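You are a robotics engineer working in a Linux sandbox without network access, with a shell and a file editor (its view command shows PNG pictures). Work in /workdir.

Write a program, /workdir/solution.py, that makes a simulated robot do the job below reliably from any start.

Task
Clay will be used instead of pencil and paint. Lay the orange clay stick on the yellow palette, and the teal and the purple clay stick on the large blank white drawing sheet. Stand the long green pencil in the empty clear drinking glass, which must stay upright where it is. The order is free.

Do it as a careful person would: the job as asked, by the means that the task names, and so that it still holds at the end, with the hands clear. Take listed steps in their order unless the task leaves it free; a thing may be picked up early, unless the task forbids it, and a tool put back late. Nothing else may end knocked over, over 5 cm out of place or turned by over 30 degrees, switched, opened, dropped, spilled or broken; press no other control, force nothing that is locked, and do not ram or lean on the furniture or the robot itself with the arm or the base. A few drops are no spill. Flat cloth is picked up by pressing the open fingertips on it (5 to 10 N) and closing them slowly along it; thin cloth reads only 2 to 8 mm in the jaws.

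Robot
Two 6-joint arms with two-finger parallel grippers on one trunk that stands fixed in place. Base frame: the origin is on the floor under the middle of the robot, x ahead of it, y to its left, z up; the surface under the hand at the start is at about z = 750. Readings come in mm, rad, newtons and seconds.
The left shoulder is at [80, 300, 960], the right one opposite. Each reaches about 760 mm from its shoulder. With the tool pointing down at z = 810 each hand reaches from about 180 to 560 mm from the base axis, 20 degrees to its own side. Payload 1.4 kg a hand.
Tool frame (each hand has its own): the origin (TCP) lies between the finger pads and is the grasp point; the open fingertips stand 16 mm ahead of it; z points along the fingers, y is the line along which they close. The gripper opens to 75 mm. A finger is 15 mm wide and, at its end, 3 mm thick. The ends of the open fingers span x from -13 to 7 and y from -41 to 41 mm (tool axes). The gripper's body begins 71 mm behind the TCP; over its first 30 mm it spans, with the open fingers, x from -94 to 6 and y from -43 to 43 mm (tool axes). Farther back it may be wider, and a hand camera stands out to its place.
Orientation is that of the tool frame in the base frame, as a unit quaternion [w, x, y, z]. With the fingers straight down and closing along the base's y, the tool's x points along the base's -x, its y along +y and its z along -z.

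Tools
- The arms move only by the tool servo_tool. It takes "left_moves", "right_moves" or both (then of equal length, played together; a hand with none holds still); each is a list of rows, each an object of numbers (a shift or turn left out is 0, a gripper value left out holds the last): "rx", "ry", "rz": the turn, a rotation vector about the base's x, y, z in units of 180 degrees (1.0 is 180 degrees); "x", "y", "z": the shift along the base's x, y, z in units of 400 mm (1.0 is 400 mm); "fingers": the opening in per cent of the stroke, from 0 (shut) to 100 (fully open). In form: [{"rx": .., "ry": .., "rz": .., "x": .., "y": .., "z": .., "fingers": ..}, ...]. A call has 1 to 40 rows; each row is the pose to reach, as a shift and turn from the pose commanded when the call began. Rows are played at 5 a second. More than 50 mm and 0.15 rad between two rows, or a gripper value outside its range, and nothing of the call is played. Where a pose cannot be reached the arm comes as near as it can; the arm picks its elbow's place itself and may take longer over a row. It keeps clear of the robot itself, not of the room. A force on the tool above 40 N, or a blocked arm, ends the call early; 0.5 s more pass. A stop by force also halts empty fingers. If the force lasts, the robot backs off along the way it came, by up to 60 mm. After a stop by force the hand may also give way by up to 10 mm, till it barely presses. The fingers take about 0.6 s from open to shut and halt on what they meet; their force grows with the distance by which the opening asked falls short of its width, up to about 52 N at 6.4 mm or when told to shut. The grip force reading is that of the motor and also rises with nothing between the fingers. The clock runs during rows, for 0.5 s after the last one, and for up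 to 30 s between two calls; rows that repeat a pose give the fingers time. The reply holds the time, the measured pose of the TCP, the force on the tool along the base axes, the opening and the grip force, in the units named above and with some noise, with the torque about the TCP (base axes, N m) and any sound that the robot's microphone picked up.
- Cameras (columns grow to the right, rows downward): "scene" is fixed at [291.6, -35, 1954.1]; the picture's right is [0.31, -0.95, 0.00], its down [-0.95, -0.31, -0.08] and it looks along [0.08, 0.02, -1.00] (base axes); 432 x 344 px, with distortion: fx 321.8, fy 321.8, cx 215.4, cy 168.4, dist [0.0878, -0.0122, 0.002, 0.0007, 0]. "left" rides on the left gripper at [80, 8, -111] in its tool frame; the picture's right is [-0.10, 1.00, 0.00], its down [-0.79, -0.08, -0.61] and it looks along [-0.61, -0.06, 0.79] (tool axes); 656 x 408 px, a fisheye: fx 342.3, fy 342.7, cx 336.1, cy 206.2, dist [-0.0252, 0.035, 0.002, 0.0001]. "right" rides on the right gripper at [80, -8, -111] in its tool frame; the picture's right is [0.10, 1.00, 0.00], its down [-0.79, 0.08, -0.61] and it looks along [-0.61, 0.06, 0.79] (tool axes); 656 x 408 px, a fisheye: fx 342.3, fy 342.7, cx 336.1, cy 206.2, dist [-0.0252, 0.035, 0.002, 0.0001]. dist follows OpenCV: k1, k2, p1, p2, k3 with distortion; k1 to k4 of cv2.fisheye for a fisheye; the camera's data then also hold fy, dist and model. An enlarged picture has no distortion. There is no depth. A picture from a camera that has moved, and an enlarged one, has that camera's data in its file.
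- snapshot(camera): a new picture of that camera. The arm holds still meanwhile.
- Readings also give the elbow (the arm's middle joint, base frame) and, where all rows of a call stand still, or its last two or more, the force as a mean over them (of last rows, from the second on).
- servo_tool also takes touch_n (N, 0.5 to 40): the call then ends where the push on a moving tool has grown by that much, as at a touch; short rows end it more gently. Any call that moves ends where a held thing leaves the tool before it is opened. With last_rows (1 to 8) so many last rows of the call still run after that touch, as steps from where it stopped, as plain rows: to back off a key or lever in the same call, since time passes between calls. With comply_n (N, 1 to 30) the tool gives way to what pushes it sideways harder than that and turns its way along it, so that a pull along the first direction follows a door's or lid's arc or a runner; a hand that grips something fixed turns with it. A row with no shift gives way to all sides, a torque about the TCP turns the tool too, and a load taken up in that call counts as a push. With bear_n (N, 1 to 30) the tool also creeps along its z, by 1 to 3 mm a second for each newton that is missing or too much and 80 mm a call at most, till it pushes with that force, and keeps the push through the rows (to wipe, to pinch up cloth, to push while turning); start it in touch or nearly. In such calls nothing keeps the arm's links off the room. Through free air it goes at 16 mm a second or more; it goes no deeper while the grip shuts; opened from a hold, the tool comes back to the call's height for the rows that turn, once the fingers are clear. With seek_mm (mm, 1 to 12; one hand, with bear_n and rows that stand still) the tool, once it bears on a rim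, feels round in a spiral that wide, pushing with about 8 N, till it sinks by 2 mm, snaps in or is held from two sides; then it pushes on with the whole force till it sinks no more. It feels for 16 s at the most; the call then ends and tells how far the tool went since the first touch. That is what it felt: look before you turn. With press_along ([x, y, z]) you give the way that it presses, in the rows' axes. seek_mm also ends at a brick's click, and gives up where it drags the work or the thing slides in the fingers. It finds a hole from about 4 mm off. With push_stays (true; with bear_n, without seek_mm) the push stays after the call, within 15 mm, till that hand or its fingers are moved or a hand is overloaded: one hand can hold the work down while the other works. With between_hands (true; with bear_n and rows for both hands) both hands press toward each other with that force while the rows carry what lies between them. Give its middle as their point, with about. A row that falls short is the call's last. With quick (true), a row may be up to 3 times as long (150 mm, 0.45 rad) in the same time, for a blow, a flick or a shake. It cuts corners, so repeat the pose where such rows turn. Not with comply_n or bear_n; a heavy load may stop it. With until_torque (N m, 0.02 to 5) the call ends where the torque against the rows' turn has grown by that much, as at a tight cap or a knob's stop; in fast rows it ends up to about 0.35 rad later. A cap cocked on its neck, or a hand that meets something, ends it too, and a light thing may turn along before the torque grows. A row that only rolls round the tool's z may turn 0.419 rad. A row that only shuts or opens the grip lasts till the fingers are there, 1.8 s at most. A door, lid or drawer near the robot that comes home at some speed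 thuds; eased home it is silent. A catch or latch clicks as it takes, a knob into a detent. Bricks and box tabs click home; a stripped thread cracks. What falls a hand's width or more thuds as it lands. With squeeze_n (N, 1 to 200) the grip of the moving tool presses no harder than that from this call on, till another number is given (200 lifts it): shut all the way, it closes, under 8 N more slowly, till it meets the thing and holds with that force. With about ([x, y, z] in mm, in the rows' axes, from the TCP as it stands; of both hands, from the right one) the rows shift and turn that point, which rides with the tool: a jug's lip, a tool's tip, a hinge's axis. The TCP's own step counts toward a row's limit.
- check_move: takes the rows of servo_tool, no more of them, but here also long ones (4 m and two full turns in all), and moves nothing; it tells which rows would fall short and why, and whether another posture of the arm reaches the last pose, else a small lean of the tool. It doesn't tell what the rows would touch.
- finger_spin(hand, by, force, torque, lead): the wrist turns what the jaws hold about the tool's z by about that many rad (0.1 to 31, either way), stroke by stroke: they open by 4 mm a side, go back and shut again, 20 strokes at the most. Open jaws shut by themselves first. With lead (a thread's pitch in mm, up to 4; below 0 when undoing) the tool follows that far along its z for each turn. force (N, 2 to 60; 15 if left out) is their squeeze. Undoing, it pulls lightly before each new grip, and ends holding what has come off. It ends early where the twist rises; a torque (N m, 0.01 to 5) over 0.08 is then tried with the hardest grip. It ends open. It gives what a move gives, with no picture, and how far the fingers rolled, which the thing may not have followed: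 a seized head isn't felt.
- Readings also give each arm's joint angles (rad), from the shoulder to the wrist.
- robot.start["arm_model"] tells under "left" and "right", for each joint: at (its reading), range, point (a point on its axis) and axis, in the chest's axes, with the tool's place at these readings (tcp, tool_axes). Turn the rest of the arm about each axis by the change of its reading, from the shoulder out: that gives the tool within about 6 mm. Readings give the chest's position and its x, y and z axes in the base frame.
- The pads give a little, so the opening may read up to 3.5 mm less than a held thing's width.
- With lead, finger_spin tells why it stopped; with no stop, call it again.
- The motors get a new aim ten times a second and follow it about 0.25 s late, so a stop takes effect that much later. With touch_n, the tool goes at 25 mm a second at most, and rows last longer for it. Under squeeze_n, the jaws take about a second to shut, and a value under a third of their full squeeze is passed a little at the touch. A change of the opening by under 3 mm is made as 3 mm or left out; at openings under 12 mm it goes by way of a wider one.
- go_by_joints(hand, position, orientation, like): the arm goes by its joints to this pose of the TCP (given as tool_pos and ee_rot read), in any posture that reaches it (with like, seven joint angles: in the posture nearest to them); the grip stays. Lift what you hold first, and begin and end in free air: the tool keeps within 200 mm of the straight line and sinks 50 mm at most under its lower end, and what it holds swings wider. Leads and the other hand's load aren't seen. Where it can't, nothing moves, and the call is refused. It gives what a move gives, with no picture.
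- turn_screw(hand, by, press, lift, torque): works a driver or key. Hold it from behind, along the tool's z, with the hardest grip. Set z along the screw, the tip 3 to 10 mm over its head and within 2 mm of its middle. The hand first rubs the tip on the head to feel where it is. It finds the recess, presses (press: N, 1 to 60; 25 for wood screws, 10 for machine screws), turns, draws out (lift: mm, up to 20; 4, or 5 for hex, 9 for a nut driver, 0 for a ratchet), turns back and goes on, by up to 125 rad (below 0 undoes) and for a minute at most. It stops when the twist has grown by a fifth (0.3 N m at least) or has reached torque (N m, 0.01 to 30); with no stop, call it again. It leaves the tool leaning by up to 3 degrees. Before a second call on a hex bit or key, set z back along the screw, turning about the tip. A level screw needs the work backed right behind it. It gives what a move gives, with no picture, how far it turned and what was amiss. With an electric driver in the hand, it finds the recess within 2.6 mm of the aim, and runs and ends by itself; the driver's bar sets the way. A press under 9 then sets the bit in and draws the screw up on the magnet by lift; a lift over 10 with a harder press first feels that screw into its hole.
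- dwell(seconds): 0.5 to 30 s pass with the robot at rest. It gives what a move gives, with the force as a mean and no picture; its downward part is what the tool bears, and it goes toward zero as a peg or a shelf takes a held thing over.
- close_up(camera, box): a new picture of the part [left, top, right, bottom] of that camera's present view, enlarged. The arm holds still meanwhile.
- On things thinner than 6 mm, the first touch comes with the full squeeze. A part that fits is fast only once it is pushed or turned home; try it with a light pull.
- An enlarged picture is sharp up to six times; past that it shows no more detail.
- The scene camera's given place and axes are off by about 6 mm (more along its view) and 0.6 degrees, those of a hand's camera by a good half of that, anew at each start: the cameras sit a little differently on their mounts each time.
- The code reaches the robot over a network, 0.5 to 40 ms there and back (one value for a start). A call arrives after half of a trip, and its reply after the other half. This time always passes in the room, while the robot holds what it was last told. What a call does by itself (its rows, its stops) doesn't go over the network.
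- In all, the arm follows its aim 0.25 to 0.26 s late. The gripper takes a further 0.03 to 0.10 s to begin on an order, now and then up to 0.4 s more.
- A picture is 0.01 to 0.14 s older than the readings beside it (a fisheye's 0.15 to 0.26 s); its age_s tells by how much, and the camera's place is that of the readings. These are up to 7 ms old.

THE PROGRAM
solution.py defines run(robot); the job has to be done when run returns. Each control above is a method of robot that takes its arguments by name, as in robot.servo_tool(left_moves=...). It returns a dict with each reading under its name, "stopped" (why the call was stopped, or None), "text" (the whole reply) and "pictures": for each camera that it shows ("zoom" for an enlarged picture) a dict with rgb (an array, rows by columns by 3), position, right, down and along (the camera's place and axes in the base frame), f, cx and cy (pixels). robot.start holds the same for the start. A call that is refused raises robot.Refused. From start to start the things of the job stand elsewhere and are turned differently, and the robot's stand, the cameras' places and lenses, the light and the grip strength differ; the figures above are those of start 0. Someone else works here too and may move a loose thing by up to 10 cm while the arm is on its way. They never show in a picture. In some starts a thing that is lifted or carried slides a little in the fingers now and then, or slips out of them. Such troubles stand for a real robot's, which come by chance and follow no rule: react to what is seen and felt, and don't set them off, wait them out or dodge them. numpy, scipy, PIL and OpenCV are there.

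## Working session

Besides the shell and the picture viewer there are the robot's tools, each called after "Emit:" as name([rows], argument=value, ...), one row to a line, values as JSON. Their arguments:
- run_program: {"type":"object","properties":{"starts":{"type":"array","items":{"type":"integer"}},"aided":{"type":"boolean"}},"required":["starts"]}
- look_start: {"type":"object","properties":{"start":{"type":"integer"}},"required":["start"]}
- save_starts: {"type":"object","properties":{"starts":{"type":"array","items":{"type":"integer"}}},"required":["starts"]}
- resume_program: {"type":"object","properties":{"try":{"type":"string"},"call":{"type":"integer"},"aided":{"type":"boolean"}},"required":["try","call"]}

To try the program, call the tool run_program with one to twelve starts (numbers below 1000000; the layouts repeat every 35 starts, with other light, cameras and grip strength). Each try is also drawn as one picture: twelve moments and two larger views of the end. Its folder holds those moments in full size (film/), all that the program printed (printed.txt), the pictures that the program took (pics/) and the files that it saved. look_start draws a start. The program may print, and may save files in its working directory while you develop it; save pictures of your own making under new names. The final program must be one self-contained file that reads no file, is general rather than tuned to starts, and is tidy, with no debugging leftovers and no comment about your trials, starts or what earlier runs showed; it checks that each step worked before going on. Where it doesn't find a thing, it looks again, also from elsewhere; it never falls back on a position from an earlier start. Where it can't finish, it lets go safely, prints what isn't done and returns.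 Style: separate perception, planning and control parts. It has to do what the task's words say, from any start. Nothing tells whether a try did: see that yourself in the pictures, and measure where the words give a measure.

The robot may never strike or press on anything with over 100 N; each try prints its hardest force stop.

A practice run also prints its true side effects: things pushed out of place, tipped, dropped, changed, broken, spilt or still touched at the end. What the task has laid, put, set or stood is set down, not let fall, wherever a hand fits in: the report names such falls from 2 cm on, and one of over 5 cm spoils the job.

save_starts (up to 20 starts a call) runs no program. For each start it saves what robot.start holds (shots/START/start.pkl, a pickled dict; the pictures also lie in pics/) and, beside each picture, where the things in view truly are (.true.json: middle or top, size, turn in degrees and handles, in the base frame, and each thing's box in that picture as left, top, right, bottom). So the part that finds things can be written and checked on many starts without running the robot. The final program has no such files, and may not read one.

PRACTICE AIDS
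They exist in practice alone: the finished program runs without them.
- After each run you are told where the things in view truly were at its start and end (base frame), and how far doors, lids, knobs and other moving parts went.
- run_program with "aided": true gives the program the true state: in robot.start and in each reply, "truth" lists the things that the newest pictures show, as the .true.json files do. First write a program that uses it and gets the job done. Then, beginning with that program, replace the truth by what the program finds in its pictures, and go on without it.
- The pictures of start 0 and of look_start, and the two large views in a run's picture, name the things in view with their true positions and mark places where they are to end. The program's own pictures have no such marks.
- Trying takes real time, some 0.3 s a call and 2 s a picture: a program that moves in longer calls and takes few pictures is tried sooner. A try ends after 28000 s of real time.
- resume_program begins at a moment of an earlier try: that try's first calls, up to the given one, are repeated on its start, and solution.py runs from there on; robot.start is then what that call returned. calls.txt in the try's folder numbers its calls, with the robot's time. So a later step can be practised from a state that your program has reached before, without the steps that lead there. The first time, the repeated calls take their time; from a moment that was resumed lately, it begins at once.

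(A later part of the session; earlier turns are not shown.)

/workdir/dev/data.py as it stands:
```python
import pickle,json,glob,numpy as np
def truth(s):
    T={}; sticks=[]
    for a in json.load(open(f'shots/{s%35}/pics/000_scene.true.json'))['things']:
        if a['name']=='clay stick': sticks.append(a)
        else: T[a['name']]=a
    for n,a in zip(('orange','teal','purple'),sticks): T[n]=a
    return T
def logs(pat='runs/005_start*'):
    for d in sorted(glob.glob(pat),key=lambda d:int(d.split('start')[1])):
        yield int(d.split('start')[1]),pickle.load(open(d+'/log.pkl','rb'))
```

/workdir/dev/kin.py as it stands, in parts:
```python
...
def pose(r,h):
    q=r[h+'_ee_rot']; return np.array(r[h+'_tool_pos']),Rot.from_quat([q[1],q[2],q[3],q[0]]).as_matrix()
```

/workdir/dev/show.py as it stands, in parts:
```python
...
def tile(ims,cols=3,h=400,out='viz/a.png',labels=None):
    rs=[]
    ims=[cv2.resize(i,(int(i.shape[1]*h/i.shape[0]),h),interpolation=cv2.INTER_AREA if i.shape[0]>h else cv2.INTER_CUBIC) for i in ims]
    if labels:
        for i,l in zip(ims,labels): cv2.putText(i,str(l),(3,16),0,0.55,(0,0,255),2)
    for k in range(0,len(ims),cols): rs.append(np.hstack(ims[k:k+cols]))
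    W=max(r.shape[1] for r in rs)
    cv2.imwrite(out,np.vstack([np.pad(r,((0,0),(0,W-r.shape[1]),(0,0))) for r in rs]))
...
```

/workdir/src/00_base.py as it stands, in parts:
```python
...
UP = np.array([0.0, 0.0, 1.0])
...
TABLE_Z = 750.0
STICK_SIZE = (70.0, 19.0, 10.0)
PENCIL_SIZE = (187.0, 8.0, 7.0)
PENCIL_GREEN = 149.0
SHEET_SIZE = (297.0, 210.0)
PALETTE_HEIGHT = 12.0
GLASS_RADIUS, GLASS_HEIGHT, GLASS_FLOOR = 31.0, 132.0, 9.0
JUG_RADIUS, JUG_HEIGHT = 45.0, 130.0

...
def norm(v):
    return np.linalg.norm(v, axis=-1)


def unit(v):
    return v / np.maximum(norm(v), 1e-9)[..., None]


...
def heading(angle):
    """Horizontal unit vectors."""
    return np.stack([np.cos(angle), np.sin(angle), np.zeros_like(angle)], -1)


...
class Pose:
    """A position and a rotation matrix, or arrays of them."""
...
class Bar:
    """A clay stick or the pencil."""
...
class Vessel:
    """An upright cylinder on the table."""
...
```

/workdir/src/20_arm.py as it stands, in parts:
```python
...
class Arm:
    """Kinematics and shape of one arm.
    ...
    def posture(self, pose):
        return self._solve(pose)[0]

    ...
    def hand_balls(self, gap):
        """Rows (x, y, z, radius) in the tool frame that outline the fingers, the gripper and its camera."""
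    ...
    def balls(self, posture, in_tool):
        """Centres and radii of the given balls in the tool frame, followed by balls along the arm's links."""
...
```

View /workdir/viz/a.png

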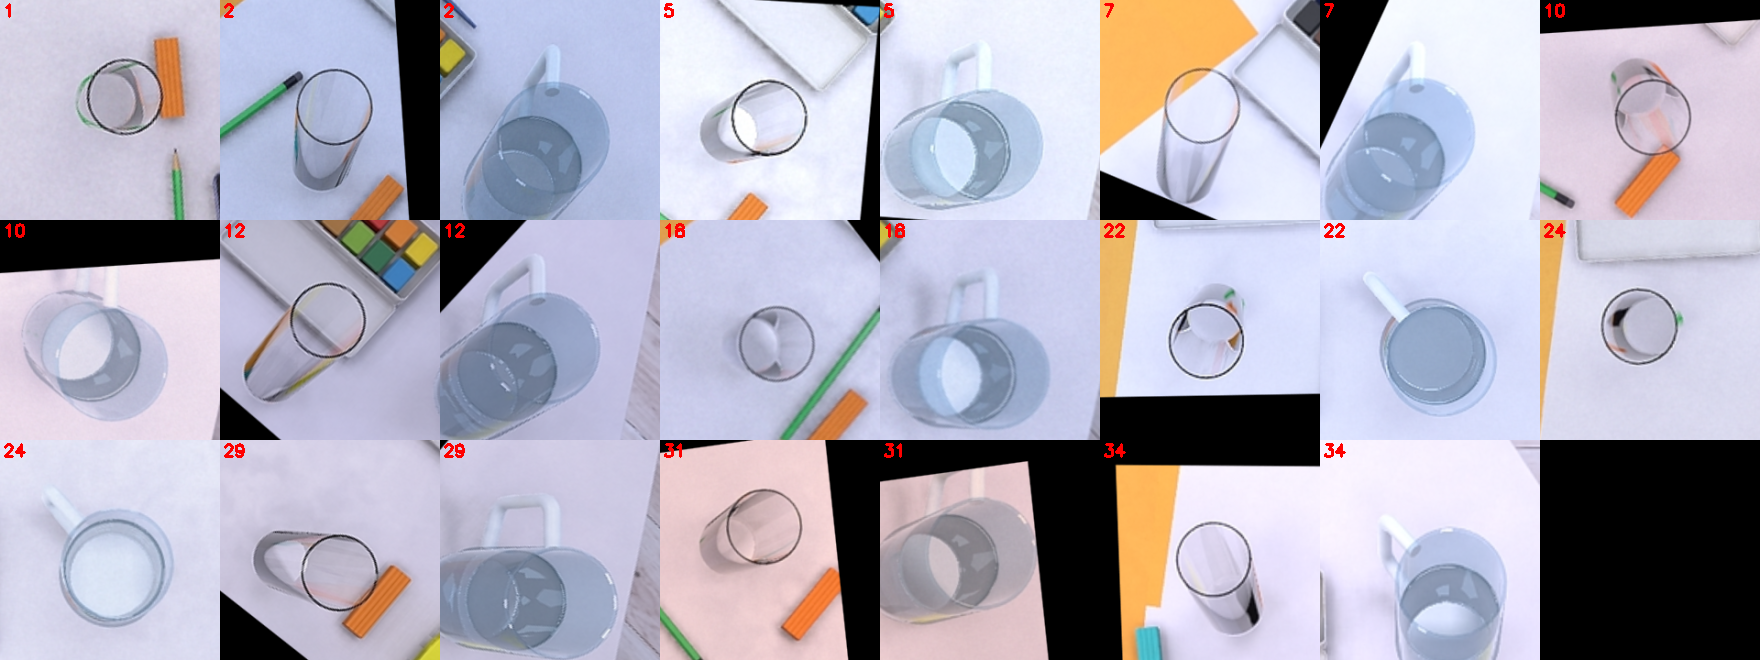

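```bash
cd /workdir
cat > src/10_perception.py <<'E'


# ---------------------------------------------------------------- perception

# Lowest and highest hue in degrees, and lowest saturation, once the table is made white.
COLOURS = {"orange": (10, 42, 0.5), "teal": (160, 200, 0.38), "purple": (248, 295, 0.3),
           "green": (105, 158, 0.3), "yellow": (48, 75, 0.35)}


class Picture:
    """A white-balanced camera picture with its geometry and a mask of what the robot itself hides."""

    def __init__(self, data):
        self.position = np.array(data["position"], float)
        self.axes = np.array([data["right"], data["down"], data["along"]], float)
        self.focal = np.array([data["f"], data.get("fy", data["f"])])
        self.middle = np.array([data["cx"], data["cy"]])
        self.fisheye = data.get("model") == "fisheye"
        self.dist = np.array(data.get("dist", np.zeros(5)), float)
        rgb = np.asarray(data["rgb"], np.float32)
        lightness = rgb.min(2)
        white = np.median(rgb[lightness >= np.percentile(lightness, 75)], 0)
        self.rgb = rgb / np.maximum(white, 1)
        self.size = np.array(rgb.shape[1::-1])
        self.hidden = np.zeros(rgb.shape[:2], np.uint8)

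    def project(self, points):
        local = (points - self.position) @ self.axes.T
        k = self.dist
        if self.fisheye:
            angle = np.arctan2(norm(local[..., :2]), local[..., 2])[..., None]
            flat = unit(local[..., :2]) * angle * np.polyval([*k[::-1], 1], angle ** 2)
        else:
            flat = local[..., :2] / np.maximum(local[..., 2:], 1e-3)
            square = np.minimum((flat ** 2).sum(-1, keepdims=True), 2.0)
            skew = k[[3, 2]]
            flat = flat * (np.polyval([k[4], k[1], k[0], 1], square) + 2 * (flat @ skew)[..., None]) + square * skew
        return np.clip(self.middle + self.focal * flat, -1e4, 1e4)

    def rays(self, pixels):
        """Unit rays through pixels of a picture without distortion."""
        flat = (pixels - self.middle) / self.focal
        return unit(np.concatenate([flat, np.ones_like(flat[..., :1])], -1) @ self.axes)

    def shows(self, points, border=0):
        pixels = self.project(points)
        return ((pixels >= border) & (pixels <= self.size - 1 - border)).all(-1)

    def box_around(self, points):
        """The part of the picture that holds the points, as close_up takes it."""
        pixels = self.project(points)
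        low = np.clip(pixels.min(0), 0, self.size - 24)
        high = np.clip(pixels.max(0), low + 24, self.size)
        return [int(v) for v in (*low, *high)]

    def hide_balls(self, centres, radii):
        sizes = radii * self.focal[0] / np.maximum((centres - self.position) @ self.axes[2], 50)
        for pixel, size in zip(self.project(centres), sizes):
            cv2.circle(self.hidden, (int(pixel[0]), int(pixel[1])), int(size), 1, -1)

    def outline(self, points):
        hull = cv2.convexHull(self.project(points).astype(np.int32))
        return cv2.fillConvexPoly(np.zeros_like(self.hidden), hull, 1)

    def hide_gripper(self, parts):
        """Hide the dark pixels on and near the given convex parts."""
        near = cv2.dilate(np.max([self.outline(part) for part in parts], 0), np.ones((31, 31), np.uint8))
        smooth = cv2.blur(self.rgb, (3, 3))
        dark = (smooth.max(2) < 0.6) & (np.ptp(smooth, axis=2) < 0.14)
        self.hidden |= cv2.dilate(near & dark, np.ones((5, 5), np.uint8))


def colour_mask(rgb, colour):
    low, high, saturation = COLOURS[colour]
    hue, sat, value = cv2.split(cv2.cvtColor(rgb, cv2.COLOR_RGB2HSV))
    return (hue > low) & (hue < high) & (sat > saturation) & (value > 0.25)


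def disc(radius):
    return cv2.getStructuringElement(cv2.MORPH_ELLIPSE, (2 * int(round(radius)) + 1,) * 2)


def blank_mask(rgb):
    """Where the surface is as white as the table or the sheet."""
    smooth = cv2.blur(rgb, (3, 3))
    return (smooth.min(2) > 0.72) & (np.ptp(smooth, axis=2) < 0.12)


class TopView:
    """A level plane seen from above, pieced together from pictures. Rows run along x, columns along y."""

    def __init__(self, low, high, z, step, pictures=()):
        self.low, self.z, self.step = np.array(low[:2], float), z, step
        self.shape = tuple(np.ceil((np.array(high[:2]) - self.low) / step).astype(int))
        self.rgb = np.ones(self.shape + (3,), np.float32)
        self.slope = np.zeros(self.shape + (2,), np.float32)
        self.weight = np.zeros(self.shape, np.float32)
        self.viewpoint = None
        for picture in pictures:
            self.add(picture)

    @classmethod
    def around(cls, point, half, z, step, pictures):
        return cls(point - half, point + half, z, step, pictures)

    @property
    def seen(self):
        return self.weight > 0

    def point(self, index):
        flat = self.low + np.asarray(index) * self.step
        return np.concatenate([flat, np.full_like(flat[..., :1], self.z)], -1)

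    def sample(self, layer, points):
        index = np.clip(np.round((points[..., :2] - self.low) / self.step), 0, np.array(self.shape) - 1).astype(int)
        return layer[index[..., 0], index[..., 1]]

    def add(self, picture):
        """Take over the cells that this picture shows better. Fixed cameras count for more than a hand's."""
        pixels = picture.project(self.point(np.moveaxis(np.indices(self.shape), 0, -1))).astype(np.float32)
        rgb = cv2.remap(picture.rgb, pixels, None, cv2.INTER_LINEAR, borderMode=cv2.BORDER_REPLICATE)
        clear = cv2.remap(1 - picture.hidden, pixels, None, cv2.INTER_NEAREST) > 0
        inside = np.minimum(pixels, picture.size - 1 - pixels).min(-1)
        weight = np.where(clear & (inside > 1), inside * (1e-3 if picture.fisheye else 1.0), 0)
        better = weight > self.weight
        self.rgb[better], self.weight[better] = rgb[better], weight[better]
        self.slope[better] = self._faint_slope(rgb, weight > 0)[better]
        if self.viewpoint is None:
            self.viewpoint = picture.position

    def _faint_slope(self, rgb, valid):
        """The relative change of brightness per mm on white surfaces, zero elsewhere."""
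        light = cv2.GaussianBlur(np.log(rgb[..., :2].mean(2) + 0.01), (0, 0), 2.0 / self.step)
        plain = cv2.erode((blank_mask(rgb) & valid).astype(np.uint8), disc(6 / self.step))
        return np.stack(np.gradient(light, self.step), -1) * plain[..., None]


def bar_kernel(length, width, angle, step):
    """The inside of a turned rectangle, and a band round it."""
    half = int((length / 2 + 12) / step)
    x, y = np.mgrid[-half:half + 1, -half:half + 1] * step
    beyond = np.maximum(abs(x * np.cos(angle) + y * np.sin(angle)) - length / 2,
                        abs(y * np.cos(angle) - x * np.sin(angle)) - width / 2)
    return (beyond <= 0).astype(np.float32), ((beyond > 4) & (beyond < 10)).astype(np.float32)


def match_bar(mask, seen, length, width, angles, step):
    """Score, cell and angle of the rectangle that the mask fills best and overflows least."""
    best = (-1.0, None, None)
    filled = mask.astype(np.float32)
    evidence = filled - 0.5 * (seen & ~mask).astype(np.float32)
    for angle in angles:
        inside, band = bar_kernel(length, width, angle, step)
        score = (cv2.filter2D(evidence, -1, inside / inside.sum(), borderType=cv2.BORDER_CONSTANT)
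                 - cv2.filter2D(filled, -1, 1.5 * band / band.sum(), borderType=cv2.BORDER_CONSTANT))
        cell = np.unravel_index(score.argmax(), score.shape)
        if score[cell] > best[0]:
            best = (score[cell], np.array(cell), angle)
    return best


def main_axis(points):
    return np.linalg.eigh(np.cov(points.T))[1][:, -1]


def find_bar(view, colour, least_score=0.5, grip_at=None):
    """The stick of that colour, or the pencil for green. With grip_at, the end nearest to it sets its place."""
    size = PENCIL_SIZE if colour == "green" else STICK_SIZE
    length, width = PENCIL_GREEN if colour == "green" else size[0], size[1]
    mask = colour_mask(view.rgb, colour) & view.seen
    labels, _ = ndimage.label(cv2.dilate(mask.astype(np.uint8), disc(2 / view.step)))
    best, pad = (least_score, None, None), int(0.6 * length / view.step)
    for label, box in enumerate(ndimage.find_objects(labels), 1):
        cells = np.argwhere((labels[box] == label) & mask[box])
        if not 0.2 < len(cells) * view.step ** 2 / (length * width) < 5:
            continue
        window = tuple(slice(max(side.start - pad, 0), side.stop + pad) for side in box)
        along = main_axis(cells)
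        angles = np.arctan2(along[1], along[0]) + np.radians([0, 1.5, -1.5, 4, -4, 8, -8, 15, -15, 25, -25, 40, -40])
        score, cell, angle = match_bar(mask[window], view.seen[window], length, width, angles, view.step)
        if score > best[0]:
            best = (score, view.point(cell + [window[0].start, window[1].start]), heading(angle))
    if best[1] is None:
        return None
    _, centre, axis = best
    points = view.point(np.argwhere(mask))
    offsets = points - centre
    points = points[(abs(offsets @ axis) < 0.6 * length) & (abs(offsets @ np.cross(UP, axis)) < width / 2 + 5)]
    centre, axis = points.mean(0), main_axis(points)
    ends = [centre + sign * axis * np.percentile(sign * (points - centre) @ axis, 99.5) for sign in (1, -1)]
    clear = [end for end in ends if view.sample(view.seen, end + 6 * unit(end - centre))]
    if grip_at is not None and clear:
        clear = [min(clear, key=lambda end: norm(end - grip_at))]
    if clear:
        centre = np.mean([end - unit(end - centre) * length / 2 for end in clear], 0)
    return Bar(centre, axis, size)


@dataclass(frozen=True)
class Area:
    """A level surface to lay things on; depth holds each cell's distance from its edge."""
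    view: TopView
    depth: np.ndarray
    z: float

    def margin(self, points):
        return self.view.sample(self.depth, points)

    def deep_points(self, spacing, depth):
        stride = max(int(spacing / self.view.step), 1)
        points = self.view.point(np.argwhere(self.depth[::stride, ::stride] >= depth) * stride)
        return points * [1, 1, 0] + self.z * UP


def area_of(view, mask, z):
    return Area(view, ndimage.distance_transform_edt(np.pad(mask, 1))[1:-1, 1:-1] * view.step, z)


def find_palette(view):
    yellow = (colour_mask(view.rgb, "yellow") & view.seen).astype(np.uint8)
    labels, count = ndimage.label(cv2.morphologyEx(yellow, cv2.MORPH_CLOSE, disc(3 / view.step)))
    if not count:
        return None
    mask = (labels == 1 + np.bincount(labels.ravel())[1:].argmax()).astype(np.uint8)
    mask = ndimage.binary_fill_holes(cv2.morphologyEx(mask, cv2.MORPH_CLOSE, disc(13 / view.step)))
    palette = area_of(view, mask, TABLE_Z + PALETTE_HEIGHT)
    return palette if palette.depth.max() > 55 else None


def sheet_scores(slope, marked, angle, step):
    """For sheets turned by the angle: how well the edges stand out, on a grid turned likewise, and its mapping."""
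    side = int(np.hypot(*marked.shape))
    along, across = np.array([np.cos(angle), np.sin(angle)]), np.array([-np.sin(angle), np.cos(angle)])
    corner = (np.array(marked.shape) - 1) / 2 - (along + across) * (side - 1) / 2
    mapping = np.column_stack([along, across, corner])

    def turned(layer, box, outside=0.0):
        layer = cv2.warpAffine(layer.astype(np.float32), mapping[::-1][:, [1, 0, 2]], (side, side),
                               flags=cv2.INTER_LINEAR | cv2.WARP_INVERSE_MAP, borderValue=outside)
        return cv2.blur(layer, box[::-1])

    length, width = (int(round(size / step / 2)) for size in SHEET_SIZE)
    ends = turned(np.clip(slope @ along / SHEET_SLOPE, -1, 1), (2, 2 * width))
    sides = turned(np.clip(slope @ across / SHEET_SLOPE, -1, 1), (2 * length, 2))
    edges = np.stack([np.roll(ends, length, 0), -np.roll(ends, -length, 0),
                      np.roll(sides, width, 1), -np.roll(sides, -width, 1)])
    clutter = turned(marked, (2 * length, 2 * width), outside=1.0)
    return (edges.sum(0) - 0.7 * edges.max(0)) / 3.3 - np.maximum(clutter - 0.08, 0), mapping


def find_sheet(view, least_score=0.2):
    """The blank rectangle of the sheet's size that is slightly brighter than the table all round."""
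    step = 2.5
    shrink = dict(dsize=None, fx=view.step / step, fy=view.step / step, interpolation=cv2.INTER_AREA)
    slope = cv2.resize(view.slope, **shrink)
    marked = cv2.resize((view.seen & ~blank_mask(view.rgb)).astype(np.float32), **shrink)
    best = (least_score, None, None)
    for angle in np.radians(np.arange(0, 180, 1.5)):
        scores, mapping = sheet_scores(slope, marked, angle, step)
        cell = np.unravel_index(scores.argmax(), scores.shape)
        if scores[cell] > best[0]:
            best = (scores[cell], view.point(mapping @ [*cell, 1] * step / view.step), heading(angle))
    if best[1] is None:
        return None
    _, centre, axis = best
    offsets = view.point(np.moveaxis(np.indices(view.shape), 0, -1)) - centre
    depth = np.minimum(SHEET_SIZE[0] / 2 - abs(offsets @ axis), SHEET_SIZE[1] / 2 - abs(offsets @ np.cross(UP, axis)))
    return Area(view, depth, TABLE_Z)


def find_glass(view, least_score=0.55):
    """The glass, whose rim shows as a thin dark ring in a top view at the rim's height."""
    light = view.rgb.mean(2)
    around = cv2.morphologyEx(light, cv2.MORPH_CLOSE, disc(3.5 / view.step))
    line = np.clip((1 - light / np.maximum(around, 0.4)) / 0.25, 0, 1) * view.seen
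    half = int((GLASS_RADIUS + 12) / view.step)
    radii = np.hypot(*np.mgrid[-half:half + 1, -half:half + 1]) * view.step
    best = (least_score, None)
    for radius in GLASS_RADIUS + np.array([-3.0, -2.0, -1.0, 0.0, 1.0]):
        ring = np.clip(1.2 - abs(radii - radius) / max(view.step, 1.0), 0, 1).astype(np.float32)
        beside = (abs(abs(radii - radius) - 6) < 2).astype(np.float32)
        score = cv2.filter2D(line, -1, ring / ring.sum() - beside / beside.sum(), borderType=cv2.BORDER_CONSTANT)
        score /= np.maximum(cv2.filter2D(view.seen.astype(np.float32), -1, ring / ring.sum()), 0.5)
        cell = np.unravel_index(score.argmax(), score.shape)
        if score[cell] > best[0]:
            best = (score[cell], cell)
    if best[1] is None:
        return None
    return Vessel(view.point(best[1]) - GLASS_HEIGHT * UP, GLASS_RADIUS, GLASS_HEIGHT)


def find_jugs(view):
    """Things of bluish glass. Their outline is centred on the point at half their height."""
    smooth = cv2.GaussianBlur(view.rgb, (0, 0), 2 / view.step)
    red, green, blue = cv2.split(smooth)
    tinted = (green > 1.035 * red) & (blue > 1.035 * red) & (red > 0.7 * green) & (red > 0.35) & view.seen
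    solid = ndimage.binary_fill_holes(cv2.morphologyEx(tinted.astype(np.uint8), cv2.MORPH_CLOSE, disc(5 / view.step)))
    labels, count = ndimage.label(cv2.morphologyEx(solid.astype(np.uint8), cv2.MORPH_OPEN, disc(22 / view.step)))
    jugs = []
    for label in range(1, count + 1):
        ray = view.point(np.argwhere(labels == label).mean(0)) - view.viewpoint
        middle = view.viewpoint + ray * (TABLE_Z + JUG_HEIGHT / 2 - view.viewpoint[2]) / ray[2]
        jugs.append(Vessel(middle - JUG_HEIGHT / 2 * UP, JUG_RADIUS + JUG_HANDLE, JUG_HEIGHT))
    return jugs
E
sed -i 's/^JUG_RADIUS, JUG_HEIGHT = 45.0, 130.0/JUG_RADIUS, JUG_HANDLE, JUG_HEIGHT = 45.0, 45.0, 130.0/' src/00_base.py
sed -i 's/^           "green": (105, 158, 0.3), "yellow": (48, 75, 0.35)}/&\nSHEET_SLOPE = 0.002/' src/10_perception.py
cat > dev/lib.py <<'E'
import glob,types,sys
def load(patch=None):
    src=''.join(open(f).read() for f in sorted(glob.glob('/workdir/src/*.py')))
    for a,b in (patch or []):
        assert a in src,a
        src=src.replace(a,b)
    m=types.ModuleType('S'); sys.modules['S']=m; open('/tmp/S.py','w').write(src); exec(compile(src,'/tmp/S.py','exec'),m.__dict__); return m
E
cat > dev/t_scene.py <<'E'
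import sys,time; sys.path.insert(0,'dev')
from data import *; from show import tile; import lib,cv2
S=lib.load([("    if best[1] is None:","    SC.append(round(float(best[0]),2))\n    if best[1] is None:")]); S.SC=[]
from kin import pose
out=[]
for s,L in logs():
    T=truth(s); start=L[0][1]; A={h:S.Arm(start,h) for h in S.HANDS}; t0=time.time()
    lo,hi=(100,-600),(860,760)
    V=S.TopView(lo,hi,755,1.25); Rm=S.TopView(lo,hi,882,1.25)
    for t,r,st in L:
        if t=='tile':
            p=S.Picture(r['pictures']['zoom'])
            for h,a in A.items():
                c,rad=a.balls(a.posture(S.Pose(*pose(st,h))),a.hand_balls(75)); p.hide_balls(c,rad+14)
            p.hidden|=p.outline(np.array(list(S.product((-70,175),(-420,420),(825,893))),float))
            V.add(p); Rm.add(p)
    t1=time.time(); S.SC.clear(); o=[]
    for n,k in (('orange','orange'),('teal','teal'),('purple','purple'),('green','pencil')):
        b=S.find_bar(V,n); o.append(f"{n[:2]}{np.round(b.centre-T[k]['centre'])[:2]}" if b else n[:2]+' -')
    t2=time.time()
    for n,f in(('paint palette',S.find_palette),('drawing sheet',S.find_sheet)):
        a=f(V); o.append(f"{n[:2]}{np.round(a.deep_points(2,a.depth.max()-2).mean(0)-T[n]['centre'])[:2]}{a.depth.max():.0f}" if a else n[:2]+' -')
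    t3=time.time()
    g=S.find_glass(Rm); o.append(f"gl{np.round(g.foot-T['water glass']['centre'])[:2]}" if g else 'gl -')
    o.append(str([np.round(j.foot[:2]).tolist() for j in S.find_jugs(V)])+str(T.get('water jug',{}).get('centre')))
    print(s,' '.join(o),S.SC,np.round(np.diff([t0,t1,t2,t3,time.time()]),1))
    if s in(5,7,24,31):
        out.append(np.clip(V.rgb[::-1,::-1,::-1]*220*V.seen[::-1,::-1,None],0,255).astype('u1'))
        sl=np.clip(V.slope/0.003,-1,1)[::-1,::-1]; out.append((np.dstack([sl[...,0],sl[...,1],0*sl[...,0]])*127+128).astype('u1'))
tile(out,2,380)
E
python3 dev/t_scene.py
```

```text
1 or[ 12. -13.] te[ 12. -13.] pu - gr[ 11. -13.] pa[ 15. -35.]86 dr[ 11. -13.]105 gl[ 11. -12.] [[755.0, 93.0]]None [0.99, 0.97, 0.5, 0.96, 0.46, 0.77] [2.3 0.2 0.6 0.2]
2 or[ 2. -3.] te[ 4. -2.] pu[5. 0.] gr[ 3. -3.] pa[ 11. -22.]85 dr[1. 1.]105 gl[ 3. -4.] [[580.0, -417.0]][589.0, -405.0, 815.0] [1.0, 1.0, 1.0, 0.98, 0.79, 0.76] [2.5 0.3 0.6 0.2]
5 or[-7. -0.] te[-8.  1.] pu[-9.  1.] gr[-8. -0.] pa[-21.  10.]86 dr[-10.   2.]105 gl[-6.  1.] [[563.0, -412.0]][589.0, -405.0, 815.0] [0.99, 0.98, 1.0, 0.93, 0.86, 0.85] [2.4 0.3 0.7 0.2]
7 or[5. 6.] te[4. 6.] pu[3. 5.] gr[5. 7.] pa[23. -6.]85 dr[0. 6.]105 gl[4. 7.] [[580.0, -404.0]][589.0, -405.0, 815.0] [0.96, 1.0, 1.0, 0.9, 0.88, 0.81] [2.4 0.3 0.7 0.2]
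10 or[-7. -2.] te[-6. -0.] pu[-8.  3.] gr[-7. -2.] pa[ -6. -23.]86 dr[-6.  1.]105 gl[-6. -2.] [[589.0, -383.0]][624.0, -370.0, 815.0] [0.96, 0.99, 1.0, 0.91, 0.7, 0.71] [2.3 0.3 0.7 0.2]
12 or[7. 2.] te[5. 2.] pu[3. 1.] gr[7. 3.] pa[-10.  -6.]86 dr[5. 2.]105 gl[8. 2.] [[549.0, -450.0]][554.0, -440.0, 815.0] [1.0, 0.99, 1.0, 0.89, 0.7, 0.84] [2.1 0.3 0.7 0.2]
18 or[-12.  -6.] te[-11.  -6.] pu[-9. -7.] gr[-11.  -7.] pa[-20. -25.]86 dr[-10.  -5.]105 gl[-11.  -6.] [[554.0, -421.0]][589.0, -405.0, 815.0] [0.98, 0.96, 0.98, 0.78, 0.81, 0.79] [2.1 0.3 0.6 0.2]
22 or[-8.  4.] te[-11.   2.] pu - gr[-8.  4.] pa[-24.   4.]85 dr[  57. -521.]105 gl[-9.  4.] [[674.0, 167.0]][703.0, 180.0, 815.0] [0.99, 0.99, 0.5, 0.93, 0.43, 0.8] [2.1 0.2 0.6 0.2]
24 or[5. 8.] te[1. 8.] pu - gr[4. 6.] pa[  7. -15.]85 dr[  63. -540.]105 gl[ 3. 10.] [[697.0, 172.0]][703.0, 180.0, 815.0] [0.99, 0.99, 0.5, 0.88, 0.38, 0.79] [1.6 0.2 0.6 0.2]
29 or[-21.  -8.] te[-18.  -7.] pu[-17.  -2.] gr[-21.  -7.] pa[-16. -30.]88 dr[-18.  -2.]105 gl[-18.  -7.] [[510.0, -463.0]][554.0, -440.0, 815.0] [1.0, 1.0, 1.0, 0.96, 0.85, 0.74] [2.1 0.3 0.6 0.2]
31 or[21.  5.] te[20.  5.] pu[18.  5.] gr[20.  4.] pa[41.  6.]86 dr[20.  6.]105 gl[19.  5.] [[558.0, -445.0]][554.0, -440.0, 815.0] [1.0, 0.99, 0.99, 0.87, 0.81, 0.81] [2.4 0.3 0.6 0.2]
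34 or[-7. -2.] te[-7. -4.] pu[-6. -3.] gr[-8. -2.] pa[-12. -21.]85 dr[ 358. -315.]105 gl[-8. -2.] [[455.0, -477.0], [687.0, 163.0]][703.0, 180.0, 815.0] [0.97, 0.82, 1.0, 0.77, 0.44, 0.87] [1.6 0.2 0.6 0.2]
```

View /workdir/viz/a.png

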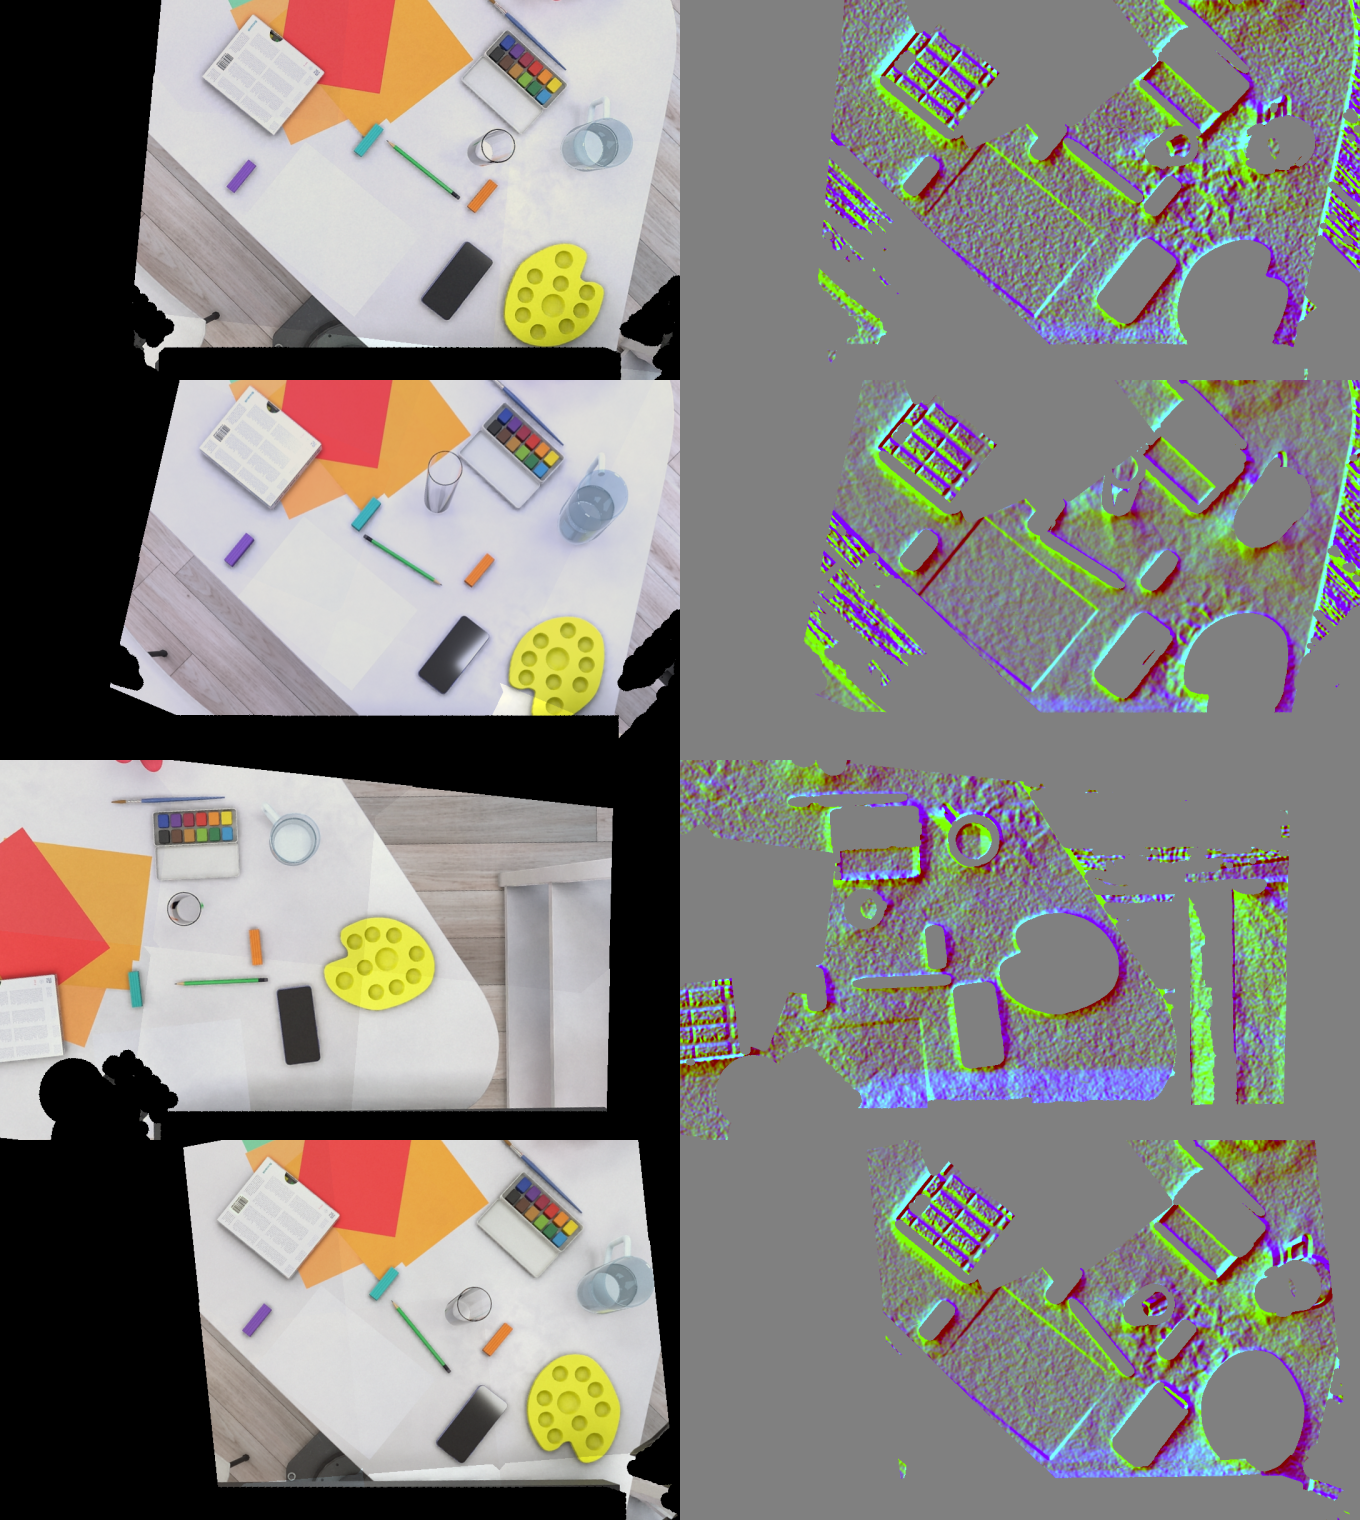

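```bash
cd /workdir && ls -la . src dev && cat src/00_base.py
```

```text
.:
total 56
drwxr-xr-x  9 agent agent  4096 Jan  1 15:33 .
drwxr-xr-x 22 root  root   4096 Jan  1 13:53 ..
drwxr-xr-x  2 agent agent  4096 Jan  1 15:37 dev
drwxr-xr-x  2 agent agent  4096 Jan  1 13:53 pics
drwxr-xr-x 16 agent agent  4096 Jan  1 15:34 runs
drwxr-xr-x 37 agent agent  4096 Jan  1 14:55 shots
-rw-r--r--  1 agent agent 15607 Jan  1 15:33 solution.py
drwxr-xr-x  2 agent agent  4096 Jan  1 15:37 src
drwxr-xr-x  3 agent agent  4096 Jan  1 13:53 start0
drwxr-xr-x  2 agent agent  4096 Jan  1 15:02 viz

dev:
total 68
drwxr-xr-x 2 agent agent 4096 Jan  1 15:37 .
drwxr-xr-x 9 agent agent 4096 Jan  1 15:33 ..
-rw-r--r-- 1 agent agent  868 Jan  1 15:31 cam.py
-rw-r--r-- 1 agent agent 1702 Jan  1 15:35 col.py
-rw-r--r-- 1 agent agent  493 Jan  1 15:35 data.py
-rw-r--r-- 1 agent agent 1404 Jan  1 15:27 e2.py
-rw-r--r-- 1 agent agent 1309 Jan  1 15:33 e3.py
-rw-r--r-- 1 agent agent 2195 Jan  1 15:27 exp.py
-rw-r--r-- 1 agent agent 1100 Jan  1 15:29 grid.py
-rw-r--r-- 1 agent agent 2624 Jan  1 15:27 kin.py
-rw-r--r-- 1 agent agent  351 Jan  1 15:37 lib.py
-rw-r--r-- 1 agent agent  855 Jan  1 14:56 list.py
-rw-r--r-- 1 agent agent  497 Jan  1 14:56 mont.py
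-rw-r--r-- 1 agent agent  587 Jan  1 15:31 plate.py
-rw-r--r-- 1 agent agent  729 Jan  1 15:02 sat.py
-rw-r--r-- 1 agent agent  700 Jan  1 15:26 show.py
-rw-r--r-- 1 agent agent 1872 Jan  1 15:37 t_scene.py

src:
total 40
drwxr-xr-x 2 agent agent  4096 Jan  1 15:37 .
drwxr-xr-x 9 agent agent  4096 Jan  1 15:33 ..
-rw-r--r-- 1 agent agent  2756 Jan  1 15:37 00_base.py
-rw-r--r-- 1 agent agent 15269 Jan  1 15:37 10_perception.py
-rw-r--r-- 1 agent agent   378 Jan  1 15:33 19_consts.py
-rw-r--r-- 1 agent agent  5495 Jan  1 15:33 20_arm.py
"""Lay three clay sticks on the palette and the drawing sheet, and stand the pencil in the glass.

Lengths are in mm, angles in rad, and positions in the robot's base frame.
"""
from dataclasses import dataclass, replace
from itertools import product

import cv2
import numpy as np
from scipy import ndimage, optimize
from scipy.spatial.transform import Rotation

HANDS = ("left", "right")
UP = np.array([0.0, 0.0, 1.0])
TOOL_DOWN = np.diag([-1.0, 1.0, -1.0])

TABLE_Z = 750.0
STICK_SIZE = (70.0, 19.0, 10.0)
PENCIL_SIZE = (187.0, 8.0, 7.0)
PENCIL_GREEN = 149.0
SHEET_SIZE = (297.0, 210.0)
PALETTE_HEIGHT = 12.0
GLASS_RADIUS, GLASS_HEIGHT, GLASS_FLOOR = 31.0, 132.0, 9.0
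JUG_RADIUS, JUG_HANDLE, JUG_HEIGHT = 45.0, 45.0, 130.0


class Trouble(Exception):
    """A step did not work out; the job has to be looked at afresh."""


def norm(v):
    return np.linalg.norm(v, axis=-1)


def unit(v):
    return v / np.maximum(norm(v), 1e-9)[..., None]


def turn(vector):
    """Rotation matrices for rotation vectors."""
    return Rotation.from_rotvec(vector).as_matrix()


def turn_about(axis, angle):
    return turn(np.multiply.outer(angle, np.eye(3)["xyz".index(axis)]))


def turn_vector(matrix):
    return Rotation.from_matrix(matrix).as_rotvec()


def heading(angle):
    """Horizontal unit vectors."""
    return np.stack([np.cos(angle), np.sin(angle), np.zeros_like(angle)], -1)


def combinations(*values):
    """One array for each argument; together they run through every combination."""
    return [grid.ravel() for grid in np.meshgrid(*values, indexing="ij")]


@dataclass(frozen=True)
class Pose:
    """A position and a rotation matrix, or arrays of them."""
    p: np.ndarray
    R: np.ndarray

    def __getitem__(self, index):
        return Pose(self.p[index], self.R[index])

    def shifted(self, shift):
        p = self.p + shift
        return Pose(p, np.broadcast_to(self.R, p.shape + (3,)))

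    def to_base(self, point):
        return self.p + self.R @ point

    def to_tool(self, point):
        return self.R.T @ (point - self.p)


@dataclass(frozen=True)
class Bar:
    """A clay stick or the pencil."""
    centre: np.ndarray
    axis: np.ndarray
    size: tuple

    def points(self, count=9):
        return self.centre + np.linspace(-0.5, 0.5, count)[:, None] * self.size[0] * self.axis

    def in_tool(self, pose):
        return Bar(pose.to_tool(self.centre), pose.R.T @ self.axis, self.size)

    def in_base(self, pose):
        return Bar(pose.to_base(self.centre), pose.R @ self.axis, self.size)


@dataclass(frozen=True)
class Vessel:
    """An upright cylinder on the table."""
    foot: np.ndarray
    radius: float
    height: float

    @property
    def rim(self):
        return self.foot + self.height * UP
```

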